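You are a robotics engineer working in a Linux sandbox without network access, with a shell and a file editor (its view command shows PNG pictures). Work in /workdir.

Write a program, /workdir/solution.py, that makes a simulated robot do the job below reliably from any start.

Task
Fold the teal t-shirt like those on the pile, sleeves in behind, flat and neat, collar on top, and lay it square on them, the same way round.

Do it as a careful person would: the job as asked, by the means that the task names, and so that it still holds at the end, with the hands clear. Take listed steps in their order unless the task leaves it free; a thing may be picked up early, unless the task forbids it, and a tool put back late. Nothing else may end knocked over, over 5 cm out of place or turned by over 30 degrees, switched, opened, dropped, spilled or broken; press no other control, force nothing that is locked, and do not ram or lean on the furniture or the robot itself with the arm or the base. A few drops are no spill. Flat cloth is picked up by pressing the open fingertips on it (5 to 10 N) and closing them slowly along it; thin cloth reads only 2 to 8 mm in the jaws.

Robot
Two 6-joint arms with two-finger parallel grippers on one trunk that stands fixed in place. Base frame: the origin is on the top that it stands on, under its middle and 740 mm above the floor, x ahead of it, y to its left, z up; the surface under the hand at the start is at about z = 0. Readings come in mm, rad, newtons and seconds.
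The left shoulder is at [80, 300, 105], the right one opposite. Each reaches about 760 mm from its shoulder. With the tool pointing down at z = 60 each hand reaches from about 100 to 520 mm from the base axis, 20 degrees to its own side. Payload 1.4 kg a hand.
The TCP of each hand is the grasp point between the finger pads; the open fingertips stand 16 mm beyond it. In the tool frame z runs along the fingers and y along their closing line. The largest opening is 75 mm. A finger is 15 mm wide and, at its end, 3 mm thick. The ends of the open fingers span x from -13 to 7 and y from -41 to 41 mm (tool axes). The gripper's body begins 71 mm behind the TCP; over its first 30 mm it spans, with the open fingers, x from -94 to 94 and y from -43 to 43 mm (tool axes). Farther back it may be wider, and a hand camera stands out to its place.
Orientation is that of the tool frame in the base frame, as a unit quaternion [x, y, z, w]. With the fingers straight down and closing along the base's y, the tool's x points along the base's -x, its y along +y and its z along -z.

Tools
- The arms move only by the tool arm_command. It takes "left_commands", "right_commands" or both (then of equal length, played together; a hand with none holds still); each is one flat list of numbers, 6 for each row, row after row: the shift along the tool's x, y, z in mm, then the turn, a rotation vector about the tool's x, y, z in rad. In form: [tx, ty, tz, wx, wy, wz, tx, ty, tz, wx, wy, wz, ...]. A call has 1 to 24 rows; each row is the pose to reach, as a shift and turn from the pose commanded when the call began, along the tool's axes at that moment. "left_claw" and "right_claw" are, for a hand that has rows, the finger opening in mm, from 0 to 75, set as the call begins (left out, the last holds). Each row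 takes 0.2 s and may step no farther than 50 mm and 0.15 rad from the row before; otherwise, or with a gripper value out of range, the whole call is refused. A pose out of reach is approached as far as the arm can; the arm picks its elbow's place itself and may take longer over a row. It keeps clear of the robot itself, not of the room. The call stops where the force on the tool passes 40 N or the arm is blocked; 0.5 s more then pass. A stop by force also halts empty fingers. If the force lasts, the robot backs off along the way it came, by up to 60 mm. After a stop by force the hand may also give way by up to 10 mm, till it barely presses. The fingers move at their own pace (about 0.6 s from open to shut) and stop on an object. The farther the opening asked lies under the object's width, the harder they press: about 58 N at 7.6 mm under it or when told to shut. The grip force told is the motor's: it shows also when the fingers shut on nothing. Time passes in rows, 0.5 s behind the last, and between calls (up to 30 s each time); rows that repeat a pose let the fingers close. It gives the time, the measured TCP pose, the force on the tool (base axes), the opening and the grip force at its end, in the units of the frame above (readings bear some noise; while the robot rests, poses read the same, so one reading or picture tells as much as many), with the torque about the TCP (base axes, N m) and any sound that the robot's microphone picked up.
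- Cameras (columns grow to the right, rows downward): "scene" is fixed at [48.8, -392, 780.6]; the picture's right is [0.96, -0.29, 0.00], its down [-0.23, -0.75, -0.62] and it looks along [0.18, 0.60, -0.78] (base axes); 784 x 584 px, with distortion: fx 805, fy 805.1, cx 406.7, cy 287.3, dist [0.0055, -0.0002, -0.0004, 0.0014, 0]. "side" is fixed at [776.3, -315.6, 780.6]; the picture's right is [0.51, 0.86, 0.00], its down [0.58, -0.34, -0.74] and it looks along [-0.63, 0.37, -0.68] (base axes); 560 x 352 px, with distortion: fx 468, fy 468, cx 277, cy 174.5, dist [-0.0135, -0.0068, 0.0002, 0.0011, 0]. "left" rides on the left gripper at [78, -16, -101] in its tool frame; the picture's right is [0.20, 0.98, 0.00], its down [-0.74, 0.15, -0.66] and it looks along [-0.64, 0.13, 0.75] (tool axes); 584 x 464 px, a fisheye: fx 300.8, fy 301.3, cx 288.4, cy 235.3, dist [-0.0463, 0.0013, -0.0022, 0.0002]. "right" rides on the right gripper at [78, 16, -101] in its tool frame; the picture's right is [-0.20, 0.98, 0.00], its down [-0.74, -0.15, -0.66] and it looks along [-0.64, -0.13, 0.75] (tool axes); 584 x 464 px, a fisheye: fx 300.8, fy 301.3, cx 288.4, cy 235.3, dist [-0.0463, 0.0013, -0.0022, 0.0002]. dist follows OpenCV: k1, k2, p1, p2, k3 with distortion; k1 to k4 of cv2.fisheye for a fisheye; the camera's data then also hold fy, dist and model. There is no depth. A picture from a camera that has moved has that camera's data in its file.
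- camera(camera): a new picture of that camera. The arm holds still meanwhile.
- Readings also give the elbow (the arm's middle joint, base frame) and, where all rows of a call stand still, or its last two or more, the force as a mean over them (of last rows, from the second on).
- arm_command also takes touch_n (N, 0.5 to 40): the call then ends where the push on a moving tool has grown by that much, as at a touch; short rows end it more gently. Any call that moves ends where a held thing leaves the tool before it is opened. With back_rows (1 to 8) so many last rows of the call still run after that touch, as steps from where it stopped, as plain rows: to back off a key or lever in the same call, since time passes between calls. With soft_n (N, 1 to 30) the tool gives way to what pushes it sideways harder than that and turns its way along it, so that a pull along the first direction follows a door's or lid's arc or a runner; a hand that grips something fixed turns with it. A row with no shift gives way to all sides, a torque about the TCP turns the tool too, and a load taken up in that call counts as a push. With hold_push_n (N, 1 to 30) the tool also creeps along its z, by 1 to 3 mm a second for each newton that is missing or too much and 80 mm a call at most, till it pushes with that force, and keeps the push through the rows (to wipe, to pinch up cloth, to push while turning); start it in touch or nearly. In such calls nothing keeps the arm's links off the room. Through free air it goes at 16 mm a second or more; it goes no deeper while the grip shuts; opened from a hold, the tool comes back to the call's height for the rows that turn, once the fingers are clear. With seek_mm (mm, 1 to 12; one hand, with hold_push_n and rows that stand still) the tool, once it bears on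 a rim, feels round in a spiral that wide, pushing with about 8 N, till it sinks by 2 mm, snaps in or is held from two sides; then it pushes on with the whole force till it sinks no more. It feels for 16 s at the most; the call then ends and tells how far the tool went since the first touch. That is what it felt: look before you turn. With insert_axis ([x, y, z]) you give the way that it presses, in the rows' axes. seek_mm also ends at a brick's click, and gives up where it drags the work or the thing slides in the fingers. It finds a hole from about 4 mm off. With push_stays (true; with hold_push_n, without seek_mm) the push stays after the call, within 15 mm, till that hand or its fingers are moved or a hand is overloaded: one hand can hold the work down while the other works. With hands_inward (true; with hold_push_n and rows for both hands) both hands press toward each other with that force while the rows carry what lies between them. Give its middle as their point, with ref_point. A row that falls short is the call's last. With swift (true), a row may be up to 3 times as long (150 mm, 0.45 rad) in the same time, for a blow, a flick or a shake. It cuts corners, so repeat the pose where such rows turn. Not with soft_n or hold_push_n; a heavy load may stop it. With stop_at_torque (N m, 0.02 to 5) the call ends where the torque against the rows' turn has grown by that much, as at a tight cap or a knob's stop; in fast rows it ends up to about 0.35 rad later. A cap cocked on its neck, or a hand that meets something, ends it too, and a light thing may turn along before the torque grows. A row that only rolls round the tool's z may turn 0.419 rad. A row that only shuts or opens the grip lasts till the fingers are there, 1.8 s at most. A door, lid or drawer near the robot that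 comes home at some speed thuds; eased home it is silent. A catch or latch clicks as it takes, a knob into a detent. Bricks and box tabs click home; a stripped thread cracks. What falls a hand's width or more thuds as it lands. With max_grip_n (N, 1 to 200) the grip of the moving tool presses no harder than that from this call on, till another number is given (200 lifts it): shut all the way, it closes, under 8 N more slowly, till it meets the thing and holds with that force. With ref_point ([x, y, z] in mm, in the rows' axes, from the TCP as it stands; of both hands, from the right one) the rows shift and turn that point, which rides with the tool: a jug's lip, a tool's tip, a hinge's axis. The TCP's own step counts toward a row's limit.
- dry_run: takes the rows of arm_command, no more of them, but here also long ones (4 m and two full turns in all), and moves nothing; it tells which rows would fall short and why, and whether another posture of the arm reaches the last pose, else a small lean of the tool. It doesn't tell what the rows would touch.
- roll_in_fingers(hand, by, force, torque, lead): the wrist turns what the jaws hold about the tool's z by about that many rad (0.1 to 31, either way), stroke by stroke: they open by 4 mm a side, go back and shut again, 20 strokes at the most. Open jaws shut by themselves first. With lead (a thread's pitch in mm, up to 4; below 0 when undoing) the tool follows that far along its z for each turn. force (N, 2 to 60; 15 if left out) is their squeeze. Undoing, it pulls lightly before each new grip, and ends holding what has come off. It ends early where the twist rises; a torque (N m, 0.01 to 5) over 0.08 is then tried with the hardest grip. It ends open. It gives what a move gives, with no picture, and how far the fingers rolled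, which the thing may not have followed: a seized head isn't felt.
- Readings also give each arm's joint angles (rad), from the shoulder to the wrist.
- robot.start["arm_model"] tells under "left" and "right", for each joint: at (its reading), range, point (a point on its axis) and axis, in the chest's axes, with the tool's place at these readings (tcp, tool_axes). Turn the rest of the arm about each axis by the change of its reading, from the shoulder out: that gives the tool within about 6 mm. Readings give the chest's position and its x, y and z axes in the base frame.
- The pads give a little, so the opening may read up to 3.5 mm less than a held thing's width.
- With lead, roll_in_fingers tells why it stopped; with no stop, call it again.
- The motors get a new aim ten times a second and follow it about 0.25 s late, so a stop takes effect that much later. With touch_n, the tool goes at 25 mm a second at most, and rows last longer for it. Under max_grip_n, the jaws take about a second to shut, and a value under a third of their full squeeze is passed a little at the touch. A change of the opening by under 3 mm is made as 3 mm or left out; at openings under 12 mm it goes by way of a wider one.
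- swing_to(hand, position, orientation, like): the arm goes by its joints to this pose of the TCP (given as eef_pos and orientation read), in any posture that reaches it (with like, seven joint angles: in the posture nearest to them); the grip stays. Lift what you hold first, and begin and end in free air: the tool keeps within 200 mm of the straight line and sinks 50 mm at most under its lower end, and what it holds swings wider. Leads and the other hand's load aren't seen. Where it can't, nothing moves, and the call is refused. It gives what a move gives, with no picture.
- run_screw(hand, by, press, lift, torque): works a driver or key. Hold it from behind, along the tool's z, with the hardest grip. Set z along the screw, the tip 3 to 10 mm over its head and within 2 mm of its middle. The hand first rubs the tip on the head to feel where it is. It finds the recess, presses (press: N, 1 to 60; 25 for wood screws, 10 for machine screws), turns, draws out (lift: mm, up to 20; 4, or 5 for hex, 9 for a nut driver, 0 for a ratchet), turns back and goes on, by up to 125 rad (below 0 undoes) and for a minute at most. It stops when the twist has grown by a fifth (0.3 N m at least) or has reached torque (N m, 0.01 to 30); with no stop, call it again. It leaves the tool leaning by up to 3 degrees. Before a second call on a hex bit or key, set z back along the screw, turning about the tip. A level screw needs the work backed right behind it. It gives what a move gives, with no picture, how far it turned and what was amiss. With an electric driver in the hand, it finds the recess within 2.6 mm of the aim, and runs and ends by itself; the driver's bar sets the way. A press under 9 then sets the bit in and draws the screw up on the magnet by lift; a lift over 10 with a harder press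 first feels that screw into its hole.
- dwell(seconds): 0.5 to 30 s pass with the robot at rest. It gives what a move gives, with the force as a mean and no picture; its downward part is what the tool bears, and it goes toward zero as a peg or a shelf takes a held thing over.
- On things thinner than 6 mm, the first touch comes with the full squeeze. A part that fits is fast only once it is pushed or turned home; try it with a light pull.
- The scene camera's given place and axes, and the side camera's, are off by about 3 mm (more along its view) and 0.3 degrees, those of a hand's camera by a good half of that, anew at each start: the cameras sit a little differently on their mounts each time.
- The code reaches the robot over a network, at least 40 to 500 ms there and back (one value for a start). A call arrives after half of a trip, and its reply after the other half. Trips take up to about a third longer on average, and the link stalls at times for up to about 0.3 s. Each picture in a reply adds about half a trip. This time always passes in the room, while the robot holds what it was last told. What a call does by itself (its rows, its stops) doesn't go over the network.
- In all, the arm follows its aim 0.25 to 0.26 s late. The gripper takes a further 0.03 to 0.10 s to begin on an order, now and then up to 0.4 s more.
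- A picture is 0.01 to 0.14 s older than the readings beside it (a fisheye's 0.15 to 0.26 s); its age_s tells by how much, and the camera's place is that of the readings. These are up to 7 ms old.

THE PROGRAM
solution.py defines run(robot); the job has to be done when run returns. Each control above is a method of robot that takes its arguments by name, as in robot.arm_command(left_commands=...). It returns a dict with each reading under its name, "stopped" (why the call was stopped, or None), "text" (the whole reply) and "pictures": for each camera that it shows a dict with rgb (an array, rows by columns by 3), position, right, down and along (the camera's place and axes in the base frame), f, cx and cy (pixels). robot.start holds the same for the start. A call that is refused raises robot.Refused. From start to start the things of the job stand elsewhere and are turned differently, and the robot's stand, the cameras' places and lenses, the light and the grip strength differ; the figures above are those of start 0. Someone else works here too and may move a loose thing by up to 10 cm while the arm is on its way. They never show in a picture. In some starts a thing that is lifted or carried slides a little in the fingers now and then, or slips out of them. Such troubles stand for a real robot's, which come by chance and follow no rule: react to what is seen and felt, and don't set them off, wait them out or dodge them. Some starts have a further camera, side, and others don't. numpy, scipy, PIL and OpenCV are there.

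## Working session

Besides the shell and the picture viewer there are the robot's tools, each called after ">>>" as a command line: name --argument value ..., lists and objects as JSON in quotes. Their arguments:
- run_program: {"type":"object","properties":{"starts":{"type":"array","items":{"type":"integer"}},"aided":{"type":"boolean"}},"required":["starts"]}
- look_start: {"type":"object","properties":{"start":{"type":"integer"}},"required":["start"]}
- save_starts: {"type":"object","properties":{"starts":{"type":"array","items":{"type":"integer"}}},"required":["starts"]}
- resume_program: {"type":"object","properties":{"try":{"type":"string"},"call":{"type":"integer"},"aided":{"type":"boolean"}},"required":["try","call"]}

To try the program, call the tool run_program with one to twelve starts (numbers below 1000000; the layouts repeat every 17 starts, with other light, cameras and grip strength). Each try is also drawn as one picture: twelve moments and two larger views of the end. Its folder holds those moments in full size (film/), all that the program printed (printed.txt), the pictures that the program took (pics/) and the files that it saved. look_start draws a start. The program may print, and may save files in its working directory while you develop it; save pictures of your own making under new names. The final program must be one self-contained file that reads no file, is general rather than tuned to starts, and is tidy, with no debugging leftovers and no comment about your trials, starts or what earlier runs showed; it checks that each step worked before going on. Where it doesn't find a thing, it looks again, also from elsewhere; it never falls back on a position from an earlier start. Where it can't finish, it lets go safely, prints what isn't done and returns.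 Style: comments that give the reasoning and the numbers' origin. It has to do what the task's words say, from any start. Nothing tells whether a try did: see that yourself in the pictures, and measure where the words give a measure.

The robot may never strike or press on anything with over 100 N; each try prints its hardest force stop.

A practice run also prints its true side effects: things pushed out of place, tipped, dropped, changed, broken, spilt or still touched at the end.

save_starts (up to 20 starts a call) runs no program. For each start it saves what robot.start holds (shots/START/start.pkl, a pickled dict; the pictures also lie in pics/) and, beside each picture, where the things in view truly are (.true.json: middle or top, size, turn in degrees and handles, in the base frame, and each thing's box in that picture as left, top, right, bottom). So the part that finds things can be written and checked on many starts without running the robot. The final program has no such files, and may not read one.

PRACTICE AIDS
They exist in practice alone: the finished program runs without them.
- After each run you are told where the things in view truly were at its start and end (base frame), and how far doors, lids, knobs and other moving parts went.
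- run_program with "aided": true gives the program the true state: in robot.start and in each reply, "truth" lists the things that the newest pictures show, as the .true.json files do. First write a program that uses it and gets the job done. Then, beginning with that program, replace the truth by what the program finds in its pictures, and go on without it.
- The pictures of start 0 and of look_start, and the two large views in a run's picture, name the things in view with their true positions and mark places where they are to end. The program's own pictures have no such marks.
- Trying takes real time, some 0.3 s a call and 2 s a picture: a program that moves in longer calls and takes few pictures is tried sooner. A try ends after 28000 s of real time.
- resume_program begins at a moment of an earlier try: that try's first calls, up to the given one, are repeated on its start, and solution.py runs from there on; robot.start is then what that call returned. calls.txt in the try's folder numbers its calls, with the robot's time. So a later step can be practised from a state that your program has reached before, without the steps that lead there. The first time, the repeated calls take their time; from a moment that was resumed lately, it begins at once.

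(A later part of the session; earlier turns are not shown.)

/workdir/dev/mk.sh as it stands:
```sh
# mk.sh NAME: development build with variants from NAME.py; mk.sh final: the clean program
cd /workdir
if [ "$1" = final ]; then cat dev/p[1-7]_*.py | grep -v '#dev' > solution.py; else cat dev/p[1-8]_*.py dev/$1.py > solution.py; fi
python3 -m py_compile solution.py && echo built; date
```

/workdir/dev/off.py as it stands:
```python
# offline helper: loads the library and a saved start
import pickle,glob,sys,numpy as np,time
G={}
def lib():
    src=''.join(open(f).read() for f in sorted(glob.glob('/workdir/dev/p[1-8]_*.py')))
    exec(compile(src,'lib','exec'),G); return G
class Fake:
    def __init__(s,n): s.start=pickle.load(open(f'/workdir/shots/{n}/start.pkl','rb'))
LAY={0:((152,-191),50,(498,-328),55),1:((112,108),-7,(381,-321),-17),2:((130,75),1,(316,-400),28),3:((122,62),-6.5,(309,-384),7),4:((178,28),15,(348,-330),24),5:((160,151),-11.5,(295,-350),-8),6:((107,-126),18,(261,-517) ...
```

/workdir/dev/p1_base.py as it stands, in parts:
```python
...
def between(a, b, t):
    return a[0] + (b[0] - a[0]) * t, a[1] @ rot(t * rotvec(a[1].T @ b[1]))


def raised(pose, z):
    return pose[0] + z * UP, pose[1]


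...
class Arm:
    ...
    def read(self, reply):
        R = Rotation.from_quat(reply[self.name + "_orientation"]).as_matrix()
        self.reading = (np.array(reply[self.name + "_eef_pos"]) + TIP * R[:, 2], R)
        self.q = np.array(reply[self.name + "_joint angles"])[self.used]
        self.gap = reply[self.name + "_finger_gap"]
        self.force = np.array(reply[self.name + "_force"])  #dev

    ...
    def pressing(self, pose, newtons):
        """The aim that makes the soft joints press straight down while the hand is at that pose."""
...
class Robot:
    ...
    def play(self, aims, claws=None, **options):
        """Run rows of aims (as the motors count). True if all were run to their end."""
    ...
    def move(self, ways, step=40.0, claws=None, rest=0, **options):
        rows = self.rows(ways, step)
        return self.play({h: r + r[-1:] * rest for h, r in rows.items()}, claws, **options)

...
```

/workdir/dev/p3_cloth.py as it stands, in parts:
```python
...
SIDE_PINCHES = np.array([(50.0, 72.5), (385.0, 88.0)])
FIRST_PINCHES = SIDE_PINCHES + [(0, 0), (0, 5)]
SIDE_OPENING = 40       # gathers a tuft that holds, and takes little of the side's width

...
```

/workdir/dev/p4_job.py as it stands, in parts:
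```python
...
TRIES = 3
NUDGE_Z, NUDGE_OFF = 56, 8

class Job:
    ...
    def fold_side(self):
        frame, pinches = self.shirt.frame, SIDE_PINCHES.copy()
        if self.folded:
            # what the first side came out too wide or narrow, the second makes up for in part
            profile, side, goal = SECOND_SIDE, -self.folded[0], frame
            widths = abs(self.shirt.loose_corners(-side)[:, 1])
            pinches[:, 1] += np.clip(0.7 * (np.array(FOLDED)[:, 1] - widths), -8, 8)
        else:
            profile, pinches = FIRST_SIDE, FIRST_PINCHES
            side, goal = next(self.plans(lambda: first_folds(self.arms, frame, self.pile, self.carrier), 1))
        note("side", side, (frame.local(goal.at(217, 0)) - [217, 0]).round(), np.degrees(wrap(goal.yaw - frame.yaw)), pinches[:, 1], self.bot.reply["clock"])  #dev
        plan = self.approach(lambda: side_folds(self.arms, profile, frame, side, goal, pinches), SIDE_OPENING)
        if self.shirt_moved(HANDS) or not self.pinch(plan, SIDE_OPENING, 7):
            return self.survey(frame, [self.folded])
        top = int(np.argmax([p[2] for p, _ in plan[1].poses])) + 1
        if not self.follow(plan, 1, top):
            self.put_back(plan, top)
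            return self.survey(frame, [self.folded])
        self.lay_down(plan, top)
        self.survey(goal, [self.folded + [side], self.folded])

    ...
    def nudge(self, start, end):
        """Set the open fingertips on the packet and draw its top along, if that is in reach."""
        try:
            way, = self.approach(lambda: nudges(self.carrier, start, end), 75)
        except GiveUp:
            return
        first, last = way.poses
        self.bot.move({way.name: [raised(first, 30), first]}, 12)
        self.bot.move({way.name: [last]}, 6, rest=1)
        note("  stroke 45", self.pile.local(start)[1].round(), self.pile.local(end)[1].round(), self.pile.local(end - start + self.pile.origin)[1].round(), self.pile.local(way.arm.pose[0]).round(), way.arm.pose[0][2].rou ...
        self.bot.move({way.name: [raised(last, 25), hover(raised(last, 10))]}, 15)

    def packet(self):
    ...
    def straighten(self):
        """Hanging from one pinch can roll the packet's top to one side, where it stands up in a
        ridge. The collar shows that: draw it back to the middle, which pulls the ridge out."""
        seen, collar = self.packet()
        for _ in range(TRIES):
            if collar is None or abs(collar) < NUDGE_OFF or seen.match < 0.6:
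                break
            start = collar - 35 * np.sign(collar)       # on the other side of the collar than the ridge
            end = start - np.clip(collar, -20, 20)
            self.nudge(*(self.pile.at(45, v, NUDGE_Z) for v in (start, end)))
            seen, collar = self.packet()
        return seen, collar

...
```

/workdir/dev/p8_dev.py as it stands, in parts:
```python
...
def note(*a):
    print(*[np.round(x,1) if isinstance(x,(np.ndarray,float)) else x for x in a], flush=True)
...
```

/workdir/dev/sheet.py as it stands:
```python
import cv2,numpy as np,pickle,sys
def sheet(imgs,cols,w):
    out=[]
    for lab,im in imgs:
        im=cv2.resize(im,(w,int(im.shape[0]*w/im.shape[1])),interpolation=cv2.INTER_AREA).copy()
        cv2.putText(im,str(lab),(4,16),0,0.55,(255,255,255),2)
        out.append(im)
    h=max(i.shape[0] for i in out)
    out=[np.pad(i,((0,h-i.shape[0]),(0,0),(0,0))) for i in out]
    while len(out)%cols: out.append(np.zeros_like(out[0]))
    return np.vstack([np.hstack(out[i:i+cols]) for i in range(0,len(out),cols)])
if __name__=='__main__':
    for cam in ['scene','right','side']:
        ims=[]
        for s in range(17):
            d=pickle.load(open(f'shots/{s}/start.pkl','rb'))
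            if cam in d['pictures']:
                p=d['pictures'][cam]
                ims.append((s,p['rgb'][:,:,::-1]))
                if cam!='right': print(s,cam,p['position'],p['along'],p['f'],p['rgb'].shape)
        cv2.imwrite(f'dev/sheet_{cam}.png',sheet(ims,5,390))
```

View /workdir/dev/v.png

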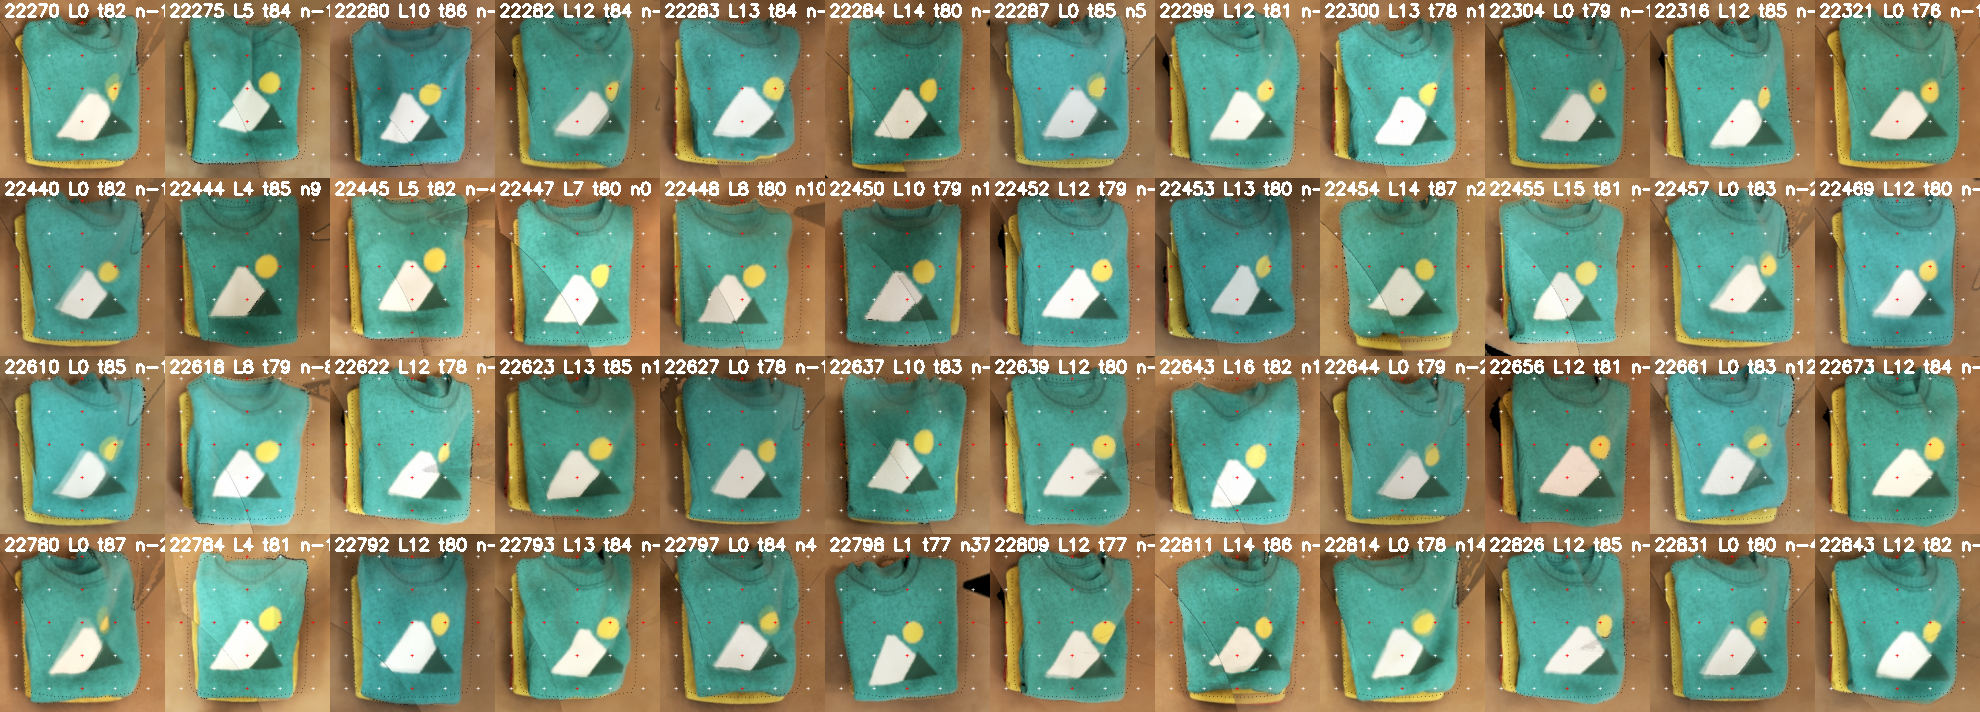

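```bash
cd /workdir/dev; cat t39.py; cat t42.py; ls /workdir/runs/057_start22780/film; grep -h own /workdir/runs/057_start22780/log.txt | tail -2
```

```text
# oblique crops of the packet from the last two hand views
import pickle,glob,sys,cv2,numpy as np,os
from sheet import sheet
items=[]
for d in sorted(glob.glob('/workdir/runs/%s_start*'%sys.argv[1])):
    n=d.split('start')[-1]
    if os.environ.get('S') and n not in os.environ['S'].split(','): continue
    for f in sorted(glob.glob(d+'/pics/*right.png'))[-2:]:
        im=cv2.imread(f); b,g,r=cv2.split(im.astype(float)); m=((g-r)/(r+g+b+30)>0.08)&(r+g+b>120)
        m=cv2.morphologyEx(m.astype('u1'),cv2.MORPH_OPEN,np.ones((5,5)))
        if not m.any(): continue
        ys,xs=np.nonzero(m); cx,cy=(xs.min()+xs.max())//2,(ys.min()+ys.max())//2; h=max(np.ptp(xs),np.ptp(ys))//2+20
        im=cv2.copyMakeBorder(im,300,300,300,300,0)[cy+300-h:cy+300+h,cx+300-h:cx+300+h]
        items.append((n,cv2.resize(im,(400,400),interpolation=cv2.INTER_CUBIC)))
cv2.imwrite('v.png',sheet(items,int(sys.argv[2]),int(sys.argv[3])))
# raw crops of the packet views before/after the first pass
from off import *
import os
globals().update(lib())
from sheet import sheet
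I=[]
for d in sorted(glob.glob('/workdir/runs/%s_start*'%sys.argv[1])):
    n=d.split('start')[-1]
    if os.environ.get('S') and n not in os.environ['S'].split(','): continue
    for k in sys.argv[2].split(','):
        if not os.path.exists(d+'/end%s.pkl'%k): continue
        V=pickle.load(open(d+'/end%s.pkl'%k,'rb'))
        for p,c in V[:int(os.environ.get('NV',1))]:
            v=View(p); m=cv2.morphologyEx(v.teal.astype('u1'),cv2.MORPH_OPEN,np.ones((5,5),'u1'))
            ys,xs=np.nonzero(m); cx,cy=int((xs.min()+xs.max())/2),int((ys.min()+ys.max())/2); h=int(max(np.ptp(xs),np.ptp(ys))/2)+20
            im=cv2.copyMakeBorder(p['rgb'][...,::-1].copy(),300,300,300,300,0)[cy+300-h:cy+300+h,cx+300-h:cx+300+h]
            I.append(('%s %s'%(n,k),cv2.resize(im,(400,400),interpolation=cv2.INTER_CUBIC)))
cv2.imwrite('v.png',sheet(I,int(os.environ.get('COLS',6)),int(os.environ.get('W',310))))
00_0s.png
01_12s.png
02_23s.png
03_37s.png
04_51s.png
05_58s.png
06_70s.png
07_81s.png
08_95s.png
09_106s.png
10_120s.png
11_130s.png
   own [[44, 16], [46, 1], [49, 56], [54, -30]] z [46, 46, 50, 68] neck [100  -2] top 87.0 pile [-4.  4.] None [-12.   3.]
   own [[44, 16], [47, 1], [49, 56], [52, -37]] z [46, 45, 50, 64] neck [99 -5] top 81.0 pile [-4.  4.] None [-13.   2.]
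```

View /workdir/runs/057_start22780/film.png

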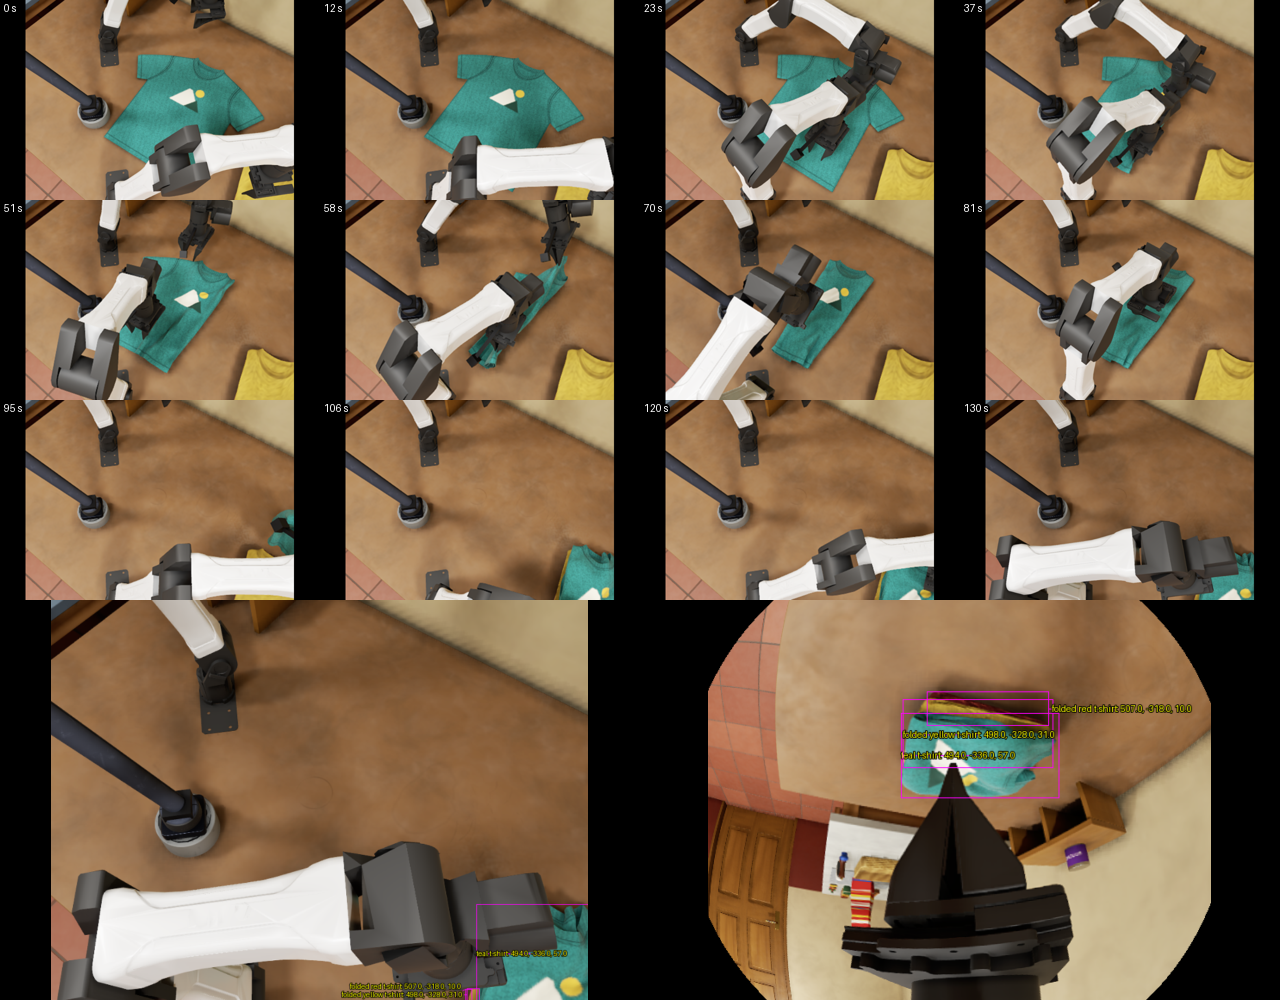

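```bash
cd /workdir/dev; cat > t47.py <<'E'
# first side's width at the shoulder, less its pinch, by layout
import sys,glob,re,numpy as np,collections
R=collections.defaultdict(list)
for r in sys.argv[1].split(','):
  for d in sorted(glob.glob('/workdir/runs/%s_start*'%r)):
    n=int(d.split('start')[-1])
    try: L=[re.sub(r'\s+',' ',l).strip() for l in open(d+'/log.txt')]
    except: continue
    S=[l for l in L if l.startswith('side')]
    if len(S)<2: continue
    num=lambda s:[float(x) for x in re.findall(r'-?\d+\.?\d*',s)]
    a=num(S[0]); b=num(S[1])
    s1=[l for l in L if re.match(r'survey \[-?1\]',l)][0]; w1=num(s1.split('[array')[1])
    s2=[l for l in L if re.match(r'survey \[-?1, -?1\]',l)][-1]; w2=num(s2.split('[array')[1])
    P=[i for i,l in enumerate(L) if l.startswith('PACKET')]
    nk=np.nan
    if P:
        m=re.search(r'neck \[ ?-?\d+ (-?\d+)',L[P[0]-1]); v=list(map(float,L[P[0]].split()[6:8]))
        if m: nk=(float(m.group(1))-sum(v)/2)*-a[0]*-1
    R[n%17].append((a[0],np.hypot(a[1],a[2]),a[3],a[5],abs(w1[0])-a[4],abs(w1[1])-a[5],abs(w2[1])-a[5],abs(w2[3])-b[5],nk))
for k in sorted(R):
    A=np.array(R[k]); print('L%-2d n%-2d side %4.1f drag %3.0f turn %3.0f'%(k,len(A),*A[:,:3].mean(0)),'hem %3.0f sh %3.0f±%.0f later %3.0f second %3.0f±%.0f'%(A[:,4].mean(),A[:,5].mean(),A[:,5].std(),A[:,6].mean(),A[:,7].mean(),A[:,7].std()),'neck to first',A[:,8].round().astype(int).tolist() if not np.isnan(A[:,8]).any() else A[:,8].round(), A[:,3].astype(int).tolist() if 0 else '')
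E
python3 t47.py 053,054,055,056; echo; python3 t47.py 057; echo; python3 t47.py 040,041,042,043 | cut -c1-90
```

```text
L0  n12 side -1.0 drag   0 turn   0 hem -17 sh  -5±4 later  -2 second   1±4 neck to first [28, 10, 18, 1, 10, 14, 8, 24, 0, 13, 15, -10] 
L1  n1  side -1.0 drag  60 turn   5 hem  -2 sh  12±0 later   7 second   5±0 neck to first [3] 
L4  n2  side -1.0 drag  30 turn   5 hem  -6 sh  -8±2 later  -0 second  -8±3 neck to first [7, 1] 
L5  n2  side -1.0 drag 150 turn   0 hem  -8 sh   1±1 later  -2 second  -0±0 neck to first [0, 6] 
L7  n2  side  1.0 drag  75 turn -12 hem   0 sh  -3±1 later  -1 second  -1±0 neck to first [1, -2] 
L8  n3  side -1.0 drag 100 turn  13 hem   0 sh  -2±4 later  -3 second  -4±1 neck to first [13, -2, 1] 
L10 n3  side -1.0 drag   0 turn   0 hem -17 sh  -6±4 later  -3 second  -1±4 neck to first [4, 5, 17] 
L11 n1  side -1.0 drag  30 turn   0 hem  -6 sh  -4±0 later  -6 second  -3±0 neck to first [9] 
L12 n11 side -1.0 drag   0 turn   0 hem -17 sh  -8±3 later  -4 second  -2±3 neck to first [4, 10, 18, 6, 14, 8, 19, 24, 8, 8, 1] 
L13 n6  side -1.0 drag 150 turn  10 hem  -3 sh  -8±6 later  -3 second  -3±2 neck to first [10, 4, 13, 5, 14, -16] 
L14 n2  side -1.0 drag 120 turn   5 hem  -9 sh   4±2 later   3 second   4±2 neck to first [4, 3] 
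L15 n1  side -1.0 drag 162 turn  20 hem  -8 sh   4±0 later   1 second   2±0 neck to first [8] 
L16 n2  side -1.0 drag 135 turn   8 hem  -6 sh  -4±0 later  -2 second   2±1 neck to first [10, -11] 

L0  n4  side -1.0 drag   0 turn   0 hem -22 sh  -2±2 later  -3 second   1±2 neck to first [9, 2, -6, 3] 
L1  n1  side -1.0 drag  90 turn   5 hem  -4 sh  10±0 later   8 second   6±0 neck to first [-20] 
L4  n1  side -1.0 drag  30 turn   5 hem -16 sh  -4±0 later  -5 second  -9±0 neck to first [-6] 
L12 n4  side -1.0 drag   0 turn   0 hem -14 sh -10±2 later  -6 second  -1±2 neck to first [12, 11, 6, 12] 
L13 n1  side -1.0 drag 150 turn  10 hem -10 sh -11±0 later  -6 second  -4±0 neck to first [20] 
L14 n1  side -1.0 drag 120 turn  10 hem -10 sh   4±0 later  -1 second   9±0 neck to first [14] 

L0  n13 side -1.0 drag  16 turn   0 hem -14 sh  -3±3 later   0 second   0±5 neck to first 
L5  n1  side -1.0 drag 150 turn   5 hem  -5 sh   2±0 later   2 second  -2±0 neck to first 
L6  n1  side -1.0 drag   0 turn   0 hem -20 sh  -7±0 later  -3 second  -7±0 neck to first 
L7  n4  side -0.5 drag  22 turn  -2 hem -10 sh  -3±9 later   1 second  -3±2 neck to first 
L10 n3  side -1.0 drag   0 turn   0 hem -20 sh  -7±3 later  -1 second  -4±2 neck to first 
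L12 n11 side -0.5 drag  16 turn   1 hem -12 sh  -5±6 later  -4 second  -2±3 neck to first 
L13 n5  side -1.0 drag 102 turn   7 hem -11 sh  -9±4 later  -1 second  -6±3 neck to first 
L14 n2  side -1.0 drag 135 turn   8 hem  -7 sh  -1±2 later   2 second   3±5 neck to first 
L15 n3  side -1.0 drag 172 turn  20 hem -14 sh   0±1 later   1 second  -4±1 neck to first 
L16 n1  side -1.0 drag 150 turn   5 hem -10 sh  -1±0 later  -3 second   2±0 neck to first 
```

```bash
cd /workdir/dev; python3 - <<'E'
import re
s=open('p3_cloth.py').read()
s=s.replace("FIRST_PINCHES = SIDE_PINCHES + [(0, 0), (0, 5)]\n","FIRST_PINCHES = SIDE_PINCHES + [(0, 0), (0, 4)]     # the first side's shoulder springs back by that much\n")
open('p3_cloth.py','w').write(s)
s=open('p4_job.py').read()
s=s.replace("""            # what the first side came out too wide or narrow, the second makes up for in part
""","""            # where the first side came out narrow, the second makes up for it in part
""").replace("widths), -8, 8)","widths), 0, 8)")
s=s.replace("NUDGE_Z, NUDGE_OFF = 56, 8","NUDGE_Z, NUDGE_OFF, NUDGE_N = 52, 12, 3")
s=s.replace("""        first, last = way.poses
        self.bot.move({way.name: [raised(first, 30), first]}, 12)
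        self.bot.move({way.name: [last]}, 6, rest=1)
""","""        first, last = way.poses
        rows = self.bot.rows({way.name: [raised(first, 30), raised(first, 10)]}, 20)[way.name]
        aims = [rows[-1], *(way.arm.pressing(pose, NUDGE_N) for pose in way.poses)]
        rows += [between(*aims[:2], t) for t in (0.5, 1, 1)] + [between(*aims[1:], t) for t in (.2, .4, .6, .8, 1, 1)]
        self.bot.play({way.name: rows})
""")
s=s.replace("""        for _ in range(TRIES):
            if collar is None or""","""        for _ in range(2):
            if collar is None or""").replace("end = start - np.clip(collar, -20, 20)","end = start - np.clip(collar, -25, 25) - 4 * np.sign(collar)")
open('p4_job.py','w').write(s)
E
cat > e36.py <<'E'
def vary(n):
    globals()['NUDGE_OFF']=9
    note('variant',NUDGE_OFF)
E
sh mk.sh e36; python3 -c "
b=23800; print([b+l+17*k for l,k in [(0,0),(0,1),(0,2),(0,3),(12,0),(12,1),(12,2),(12,3),(13,0),(13,1),(1,0),(10,0)]], b%17)"
```

```text
built
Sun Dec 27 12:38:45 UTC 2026
[23800, 23817, 23834, 23851, 23812, 23829, 23846, 23863, 23813, 23830, 23801, 23810] 0
```

>>> run_program --starts '[23800,23817,23834,23851,23812,23829,23846,23863,23813,23830,23801,23810]' --aided true

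```text
start 23800: the program ran to its end; ended at 108 s after 66 calls; force stops 0; side effects: none; picture: runs/058_start23800/film.png
truly, at the start (base frame, mm): teal t-shirt middle [302.0, -14.0, 2.0], its own corners (two of the hem, then the upper outer ends) [[25.0, -83.0, 2.0], [279.0, -299.0, 2.0], [568.0, -90.0, 3.0], [183.0, 236.0, 3.0]], the middle of its top edge [433.0, 140.0, 2.0], 100% lying open; folded yellow t-shirt middle [498.0, -328.0, 31.0], turned -35.0 degrees; folded red t-shirt middle [507.0, -318.0, 10.0], turned -37.0 degrees; starch tin middle [177.0, 559.0, 159.0], turned -45.0 degrees
truly, at the end (base frame, mm): teal t-shirt middle [498.0, -334.0, 59.0], its own corners (two of the hem, then the upper outer ends) [[517.0, -293.0, 47.0], [515.0, -290.0, 55.0], [489.0, -268.0, 53.0], [574.0, -310.0, 60.0]], the middle of its top edge [563.0, -242.0, 43.0], 25% lying open; starch tin middle [177.0, 559.0, 159.0], turned -45.0 degrees; folded yellow t-shirt middle [498.0, -328.0, 31.0], turned -35.0 degrees; folded red t-shirt middle [507.0, -318.0, 10.0], turned -37.0 degrees; soap tin middle [85.0, 651.0, 139.0], turned -45.0 degrees

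start 23817: the program ran to its end; ended at 169 s after 82 calls; force stops 0; side effects: none; picture: runs/058_start23817/film.png
truly, at the start (base frame, mm): teal t-shirt middle [302.0, -14.0, 2.0], its own corners (two of the hem, then the upper outer ends) [[25.0, -83.0, 2.0], [279.0, -299.0, 2.0], [568.0, -90.0, 3.0], [183.0, 236.0, 3.0]], the middle of its top edge [433.0, 140.0, 2.0], 100% lying open; folded yellow t-shirt middle [498.0, -328.0, 31.0], turned -35.0 degrees; folded red t-shirt middle [507.0, -318.0, 10.0], turned -37.0 degrees; starch tin middle [177.0, 559.0, 159.0], turned -45.0 degrees
truly, at the end (base frame, mm): teal t-shirt middle [492.0, -334.0, 55.0], its own corners (two of the hem, then the upper outer ends) [[523.0, -251.0, 55.0], [534.0, -263.0, 50.0], [495.0, -248.0, 58.0], [566.0, -307.0, 60.0]], the middle of its top edge [556.0, -250.0, 43.0], 26% lying open; starch tin middle [177.0, 559.0, 159.0], turned -45.0 degrees; folded yellow t-shirt middle [498.0, -328.0, 31.0], turned -35.0 degrees; folded red t-shirt middle [507.0, -318.0, 10.0], turned -37.0 degrees; soap tin middle [85.0, 651.0, 139.0], turned -45.0 degrees

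start 23834: the program ran to its end; ended at 128 s after 66 calls; force stops 0; side effects: none; picture: runs/058_start23834/film.png
truly, at the start (base frame, mm): teal t-shirt middle [302.0, -14.0, 2.0], its own corners (two of the hem, then the upper outer ends) [[25.0, -83.0, 2.0], [279.0, -299.0, 2.0], [568.0, -90.0, 3.0], [183.0, 236.0, 3.0]], the middle of its top edge [433.0, 140.0, 2.0], 100% lying open; folded yellow t-shirt middle [498.0, -328.0, 31.0], turned -35.0 degrees; folded red t-shirt middle [507.0, -318.0, 10.0], turned -37.0 degrees; starch tin middle [177.0, 559.0, 159.0], turned -45.0 degrees
truly, at the end (base frame, mm): teal t-shirt middle [498.0, -337.0, 60.0], its own corners (two of the hem, then the upper outer ends) [[527.0, -282.0, 50.0], [530.0, -283.0, 49.0], [501.0, -251.0, 54.0], [567.0, -312.0, 60.0]], the middle of its top edge [563.0, -247.0, 51.0], 25% lying open; starch tin middle [177.0, 559.0, 159.0], turned -45.0 degrees; folded yellow t-shirt middle [498.0, -328.0, 31.0], turned -35.0 degrees; folded red t-shirt middle [507.0, -318.0, 10.0], turned -37.0 degrees; soap tin middle [85.0, 651.0, 139.0], turned -45.0 degrees

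start 23851: the program ran to its end; ended at 123 s after 74 calls; force stops 0; side effects: none; picture: runs/058_start23851/film.png
truly, at the start (base frame, mm): teal t-shirt middle [302.0, -14.0, 2.0], its own corners (two of the hem, then the upper outer ends) [[25.0, -83.0, 2.0], [279.0, -299.0, 2.0], [568.0, -90.0, 3.0], [183.0, 236.0, 3.0]], the middle of its top edge [433.0, 140.0, 2.0], 100% lying open; folded yellow t-shirt middle [498.0, -328.0, 31.0], turned -35.0 degrees; folded red t-shirt middle [507.0, -318.0, 10.0], turned -37.0 degrees; starch tin middle [177.0, 559.0, 159.0], turned -45.0 degrees
truly, at the end (base frame, mm): teal t-shirt middle [499.0, -328.0, 58.0], its own corners (two of the hem, then the upper outer ends) [[518.0, -264.0, 53.0], [530.0, -276.0, 52.0], [491.0, -242.0, 55.0], [577.0, -293.0, 58.0]], the middle of its top edge [571.0, -233.0, 36.0], 27% lying open; starch tin middle [177.0, 559.0, 159.0], turned -45.0 degrees; folded yellow t-shirt middle [498.0, -328.0, 31.0], turned -35.0 degrees; folded red t-shirt middle [507.0, -318.0, 10.0], turned -37.0 degrees; soap tin middle [85.0, 651.0, 139.0], turned -45.0 degrees

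start 23812: the program ran to its end; ended at 94 s after 65 calls; force stops 0; side effects: none; picture: runs/058_start23812/film.png
truly, at the start (base frame, mm): teal t-shirt middle [280.0, -7.0, 2.0], its own corners (two of the hem, then the upper outer ends) [[13.0, -108.0, 2.0], [290.0, -292.0, 2.0], [553.0, -51.0, 3.0], [133.0, 228.0, 3.0]], the middle of its top edge [392.0, 162.0, 2.0], 100% lying open; folded yellow t-shirt middle [421.0, -280.0, 31.0], turned -24.0 degrees; folded red t-shirt middle [431.0, -273.0, 10.0], turned -27.0 degrees; starch tin middle [177.0, 559.0, 159.0], turned -45.0 degrees
truly, at the end (base frame, mm): teal t-shirt middle [418.0, -290.0, 57.0], its own corners (two of the hem, then the upper outer ends) [[445.0, -240.0, 48.0], [429.0, -226.0, 54.0], [383.0, -195.0, 48.0], [491.0, -245.0, 55.0]], the middle of its top edge [468.0, -178.0, 43.0], 26% lying open; folded yellow t-shirt middle [421.0, -280.0, 31.0], turned -24.0 degrees; folded red t-shirt middle [431.0, -273.0, 10.0], turned -27.0 degrees; starch tin middle [177.0, 559.0, 159.0], turned -45.0 degrees; soap tin middle [85.0, 651.0, 139.0], turned -45.0 degrees

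start 23829: the program ran to its end; ended at 120 s after 73 calls; force stops 0; side effects: none; picture: runs/058_start23829/film.png
truly, at the start (base frame, mm): teal t-shirt middle [280.0, -7.0, 2.0], its own corners (two of the hem, then the upper outer ends) [[13.0, -108.0, 2.0], [290.0, -292.0, 2.0], [553.0, -51.0, 3.0], [133.0, 228.0, 3.0]], the middle of its top edge [392.0, 162.0, 2.0], 100% lying open; folded yellow t-shirt middle [421.0, -280.0, 31.0], turned -24.0 degrees; folded red t-shirt middle [431.0, -273.0, 10.0], turned -27.0 degrees; starch tin middle [177.0, 559.0, 159.0], turned -45.0 degrees
truly, at the end (base frame, mm): teal t-shirt middle [424.0, -292.0, 56.0], its own corners (two of the hem, then the upper outer ends) [[453.0, -244.0, 53.0], [440.0, -230.0, 57.0], [394.0, -198.0, 45.0], [504.0, -250.0, 64.0]], the middle of its top edge [482.0, -185.0, 43.0], 26% lying open; folded yellow t-shirt middle [421.0, -280.0, 31.0], turned -24.0 degrees; folded red t-shirt middle [431.0, -273.0, 10.0], turned -27.0 degrees; starch tin middle [177.0, 559.0, 159.0], turned -45.0 degrees; soap tin middle [85.0, 651.0, 139.0], turned -45.0 degrees

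start 23846: the program ran to its end; ended at 98 s after 65 calls; force stops 0; side effects: none; picture: runs/058_start23846/film.png
truly, at the start (base frame, mm): teal t-shirt middle [280.0, -7.0, 2.0], its own corners (two of the hem, then the upper outer ends) [[13.0, -108.0, 2.0], [290.0, -292.0, 2.0], [553.0, -51.0, 3.0], [133.0, 228.0, 3.0]], the middle of its top edge [392.0, 162.0, 2.0], 100% lying open; folded yellow t-shirt middle [421.0, -280.0, 31.0], turned -24.0 degrees; folded red t-shirt middle [431.0, -273.0, 10.0], turned -27.0 degrees; starch tin middle [177.0, 559.0, 159.0], turned -45.0 degrees
truly, at the end (base frame, mm): teal t-shirt middle [421.0, -290.0, 58.0], its own corners (two of the hem, then the upper outer ends) [[453.0, -240.0, 54.0], [449.0, -228.0, 49.0], [389.0, -212.0, 56.0], [494.0, -243.0, 63.0]], the middle of its top edge [473.0, -181.0, 43.0], 28% lying open; folded yellow t-shirt middle [421.0, -280.0, 31.0], turned -24.0 degrees; folded red t-shirt middle [431.0, -273.0, 10.0], turned -27.0 degrees; starch tin middle [177.0, 559.0, 159.0], turned -45.0 degrees; soap tin middle [85.0, 651.0, 139.0], turned -45.0 degrees

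start 23863: the program ran to its end; ended at 120 s after 81 calls; force stops 0; side effects: none; picture: runs/058_start23863/film.png
truly, at the start (base frame, mm): teal t-shirt middle [280.0, -7.0, 2.0], its own corners (two of the hem, then the upper outer ends) [[13.0, -108.0, 2.0], [290.0, -292.0, 2.0], [553.0, -51.0, 3.0], [133.0, 228.0, 3.0]], the middle of its top edge [392.0, 162.0, 2.0], 100% lying open; folded yellow t-shirt middle [421.0, -280.0, 31.0], turned -24.0 degrees; folded red t-shirt middle [431.0, -273.0, 10.0], turned -27.0 degrees; starch tin middle [177.0, 559.0, 159.0], turned -45.0 degrees
truly, at the end (base frame, mm): teal t-shirt middle [427.0, -286.0, 57.0], its own corners (two of the hem, then the upper outer ends) [[451.0, -222.0, 47.0], [454.0, -224.0, 53.0], [424.0, -218.0, 51.0], [487.0, -248.0, 62.0]], the middle of its top edge [473.0, -176.0, 56.0], 26% lying open; folded yellow t-shirt middle [421.0, -280.0, 31.0], turned -24.0 degrees; folded red t-shirt middle [431.0, -273.0, 10.0], turned -27.0 degrees; starch tin middle [177.0, 559.0, 159.0], turned -45.0 degrees

start 23813: the program ran to its end; ended at 133 s after 73 calls; force stops 0; side effects: none; picture: runs/058_start23813/film.png
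truly, at the start (base frame, mm): teal t-shirt middle [337.0, 104.0, 2.0], its own corners (two of the hem, then the upper outer ends) [[53.0, 81.0, 2.0], [269.0, -172.0, 2.0], [588.0, -14.0, 3.0], [261.0, 370.0, 3.0]], the middle of its top edge [491.0, 236.0, 2.0], 100% lying open; folded yellow t-shirt middle [475.0, -335.0, 31.0], turned -13.0 degrees; folded red t-shirt middle [487.0, -330.0, 10.0], turned -16.0 degrees; starch tin middle [177.0, 559.0, 159.0], turned -45.0 degrees
truly, at the end (base frame, mm): teal t-shirt middle [479.0, -334.0, 58.0], its own corners (two of the hem, then the upper outer ends) [[496.0, -270.0, 56.0], [511.0, -267.0, 53.0], [462.0, -248.0, 44.0], [542.0, -289.0, 64.0]], the middle of its top edge [497.0, -234.0, 43.0], 26% lying open; starch tin middle [177.0, 559.0, 159.0], turned -45.0 degrees; folded yellow t-shirt middle [475.0, -335.0, 31.0], turned -13.0 degrees; folded red t-shirt middle [487.0, -330.0, 10.0], turned -16.0 degrees; soap tin middle [85.0, 651.0, 139.0], turned -45.0 degrees

start 23830: the program ran to its end; ended at 117 s after 73 calls; force stops 0; side effects: none; picture: runs/058_start23830/film.png
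truly, at the start (base frame, mm): teal t-shirt middle [337.0, 104.0, 2.0], its own corners (two of the hem, then the upper outer ends) [[53.0, 81.0, 2.0], [269.0, -172.0, 2.0], [588.0, -14.0, 3.0], [261.0, 370.0, 3.0]], the middle of its top edge [491.0, 236.0, 2.0], 100% lying open; folded yellow t-shirt middle [475.0, -335.0, 31.0], turned -13.0 degrees; folded red t-shirt middle [487.0, -330.0, 10.0], turned -16.0 degrees; starch tin middle [177.0, 559.0, 159.0], turned -45.0 degrees
truly, at the end (base frame, mm): teal t-shirt middle [476.0, -342.0, 57.0], its own corners (two of the hem, then the upper outer ends) [[483.0, -271.0, 46.0], [490.0, -269.0, 58.0], [434.0, -261.0, 54.0], [531.0, -291.0, 61.0]], the middle of its top edge [486.0, -244.0, 43.0], 26% lying open; starch tin middle [177.0, 559.0, 159.0], turned -45.0 degrees; folded yellow t-shirt middle [475.0, -335.0, 31.0], turned -13.0 degrees; folded red t-shirt middle [487.0, -330.0, 10.0], turned -16.0 degrees; soap tin middle [85.0, 651.0, 139.0], turned -45.0 degrees

start 23801: the program ran to its end; ended at 151 s after 82 calls; force stops 0; side effects: none; picture: runs/058_start23801/film.png
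truly, at the start (base frame, mm): teal t-shirt middle [342.0, 78.0, 2.0], its own corners (two of the hem, then the upper outer ends) [[134.0, 273.0, 2.0], [91.0, -57.0, 2.0], [423.0, -187.0, 3.0], [489.0, 313.0, 3.0]], the middle of its top edge [543.0, 52.0, 2.0], 100% lying open; folded yellow t-shirt middle [381.0, -321.0, 31.0], turned -107.0 degrees; folded red t-shirt middle [388.0, -331.0, 10.0], turned -109.0 degrees; button tin middle [670.0, -460.0, 146.0], turned -90.0 degrees; starch tin middle [670.0, 520.0, 159.0], turned -90.0 degrees; soap tin middle [670.0, 650.0, 139.0], turned -90.0 degrees
truly, at the end (base frame, mm): teal t-shirt middle [375.0, -315.0, 57.0], its own corners (two of the hem, then the upper outer ends) [[446.0, -328.0, 50.0], [440.0, -345.0, 50.0], [451.0, -284.0, 53.0], [437.0, -370.0, 61.0]], the middle of its top edge [484.0, -348.0, 43.0], 27% lying open; folded yellow t-shirt middle [381.0, -321.0, 31.0], turned -107.0 degrees; folded red t-shirt middle [388.0, -331.0, 10.0], turned -109.0 degrees; button tin middle [670.0, -460.0, 146.0], turned -90.0 degrees; starch tin middle [670.0, 520.0, 159.0], turned -90.0 degrees

start 23810: the program ran to its end; ended at 159 s after 84 calls; force stops 0; side effects: none; picture: runs/058_start23810/film.png
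truly, at the start (base frame, mm): teal t-shirt middle [335.0, 29.0, 2.0], its own corners (two of the hem, then the upper outer ends) [[75.0, 146.0, 2.0], [141.0, -180.0, 2.0], [498.0, -195.0, 3.0], [397.0, 299.0, 3.0]], the middle of its top edge [534.0, 70.0, 2.0], 100% lying open; folded yellow t-shirt middle [287.0, -400.0, 31.0], turned -118.0 degrees; folded red t-shirt middle [291.0, -407.0, 10.0], turned -120.0 degrees; starch tin middle [620.0, 470.0, 159.0], turned -90.0 degrees; button tin middle [620.0, -510.0, 146.0], turned -90.0 degrees; soap tin middle [620.0, 600.0, 139.0], turned -90.0 degrees
truly, at the end (base frame, mm): teal t-shirt middle [282.0, -389.0, 54.0], its own corners (two of the hem, then the upper outer ends) [[339.0, -406.0, 50.0], [334.0, -421.0, 48.0], [362.0, -367.0, 53.0], [334.0, -464.0, 52.0]], the middle of its top edge [388.0, -453.0, 43.0], 29% lying open; folded yellow t-shirt middle [287.0, -400.0, 31.0], turned -118.0 degrees; folded red t-shirt middle [291.0, -407.0, 10.0], turned -120.0 degrees; button tin middle [620.0, -510.0, 146.0], turned -90.0 degrees
```

```bash
cd /workdir/dev; N=3 COLS=9 W=210 python3 pk.py 058 | cut -c1-260
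```

```text
23800 L0 9 strip ['-66', '-90', '65', '87']
     [91 -94 | 76 -77 top 84 neck -1 seam -4.0]
23801 L1 9 strip ['-69', '-95', '69', '88']
     [111 -83 | 79 -71 top 83 neck 12 seam 19.0]  R-23 [106 -92 | 79 -70 top 82 neck 1 seam 9.0]  R-13 [104 -94 | 79 -70 top 81 neck 0 seam 5.0]
23810 L10 9 strip ['-69', '-89', '69', '93']
     [97 -93 | 85 -72 top 81 neck -10 seam -10.0]  L14 [102 -86 | 86 -72 top 79 neck -4 seam 9.0]  R-13 [100 -91 | 88 -71 top 80 neck -7 seam 5.0]
23812 L12 9 strip ['-61', '-86', '61', '83']
     [88 -85 | 71 -80 top 82 neck -5 seam 3.0]
23813 L13 9 strip ['-72', '-87', '71', '92']
     [106 -88 | 72 -69 top 84 neck 5 seam 16.0]  R-20 [97 -97 | 72 -71 top 83 neck 0 seam 3.0]
23817 L0 9 strip ['-65', '-94', '65', '90']
     [86 -99 | 73 -82 top 81 neck -17 seam -27.0]  L29 [101 -95 | 74 -79 top 82 neck -4 seam -9.0]  L13 [102 -95 | 74 -79 top 82 neck -3 seam -8.0]
23829 L12 9 strip ['-60', '-87', '62', '88']
     [82 -102 | 69 -75 top 78 neck -20 seam -12.0]  L16 [85 -98 | 69 -75 top 78 neck -16 seam -5.0]
23830 L13 9 strip ['-69', '-86', '66', '84']
     [108 -83 | 71 -83 top 81 neck 13 seam 13.0]  R-17 [100 -87 | 71 -82 top 79 neck 10 seam 1.0]
23834 L0 9 strip ['-69', '-89', '69', '87']
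     [85 -90 | 71 -85 top 82 neck -6 seam -5.0]
23846 L12 9 strip ['-63', '-88', '63', '91']
     [95 -88 | 69 -86 top 83 neck -11 seam 4.0]
23851 L0 9 strip ['-64', '-91', '63', '89']
     [94 -86 | 73 -86 top 84 neck -9 seam -11.0]  L15 [98 -86 | 73 -88 top 83 neck -6 seam -3.0]
23863 L12 9 strip ['-61', '-87', '63', '95']
     [84 -97 | 65 -94 top 86 neck -11 seam -11.0]  L15 [89 -95 | 69 -91 top 83 neck -4 seam -13.0]  L17 [91 -95 | 70 -92 top 82 neck -3 seam -11.0]
```

View /workdir/dev/v.png

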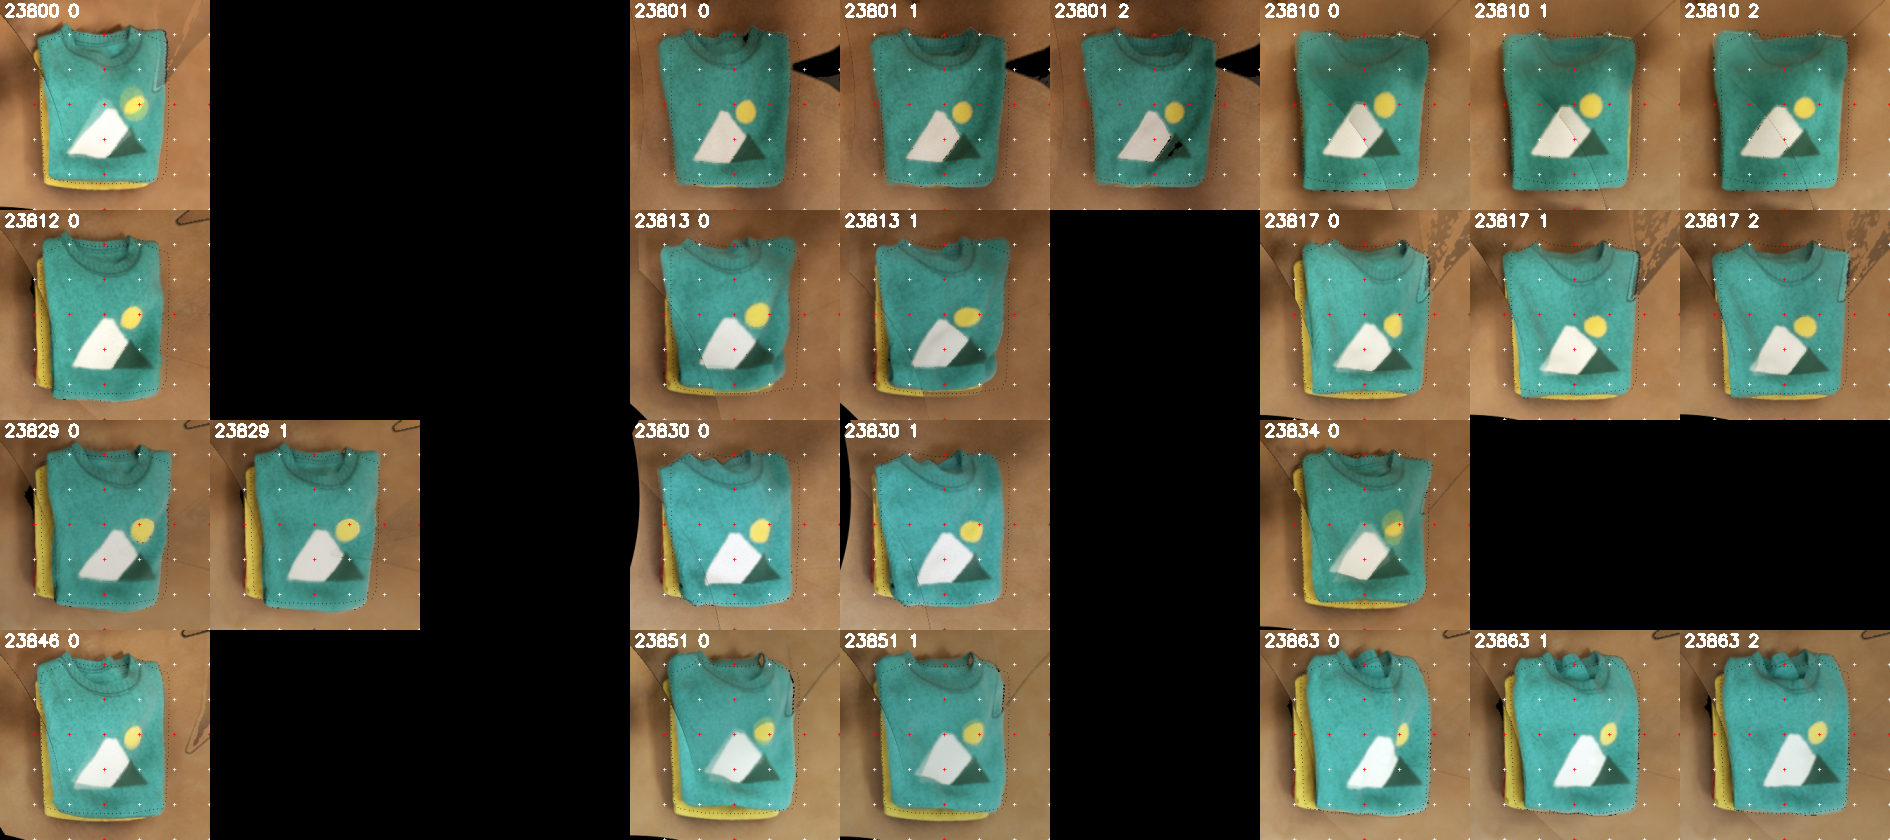

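```bash
cd /workdir/dev; python3 t39.py 058 8 240
```

```text
(no output)
```

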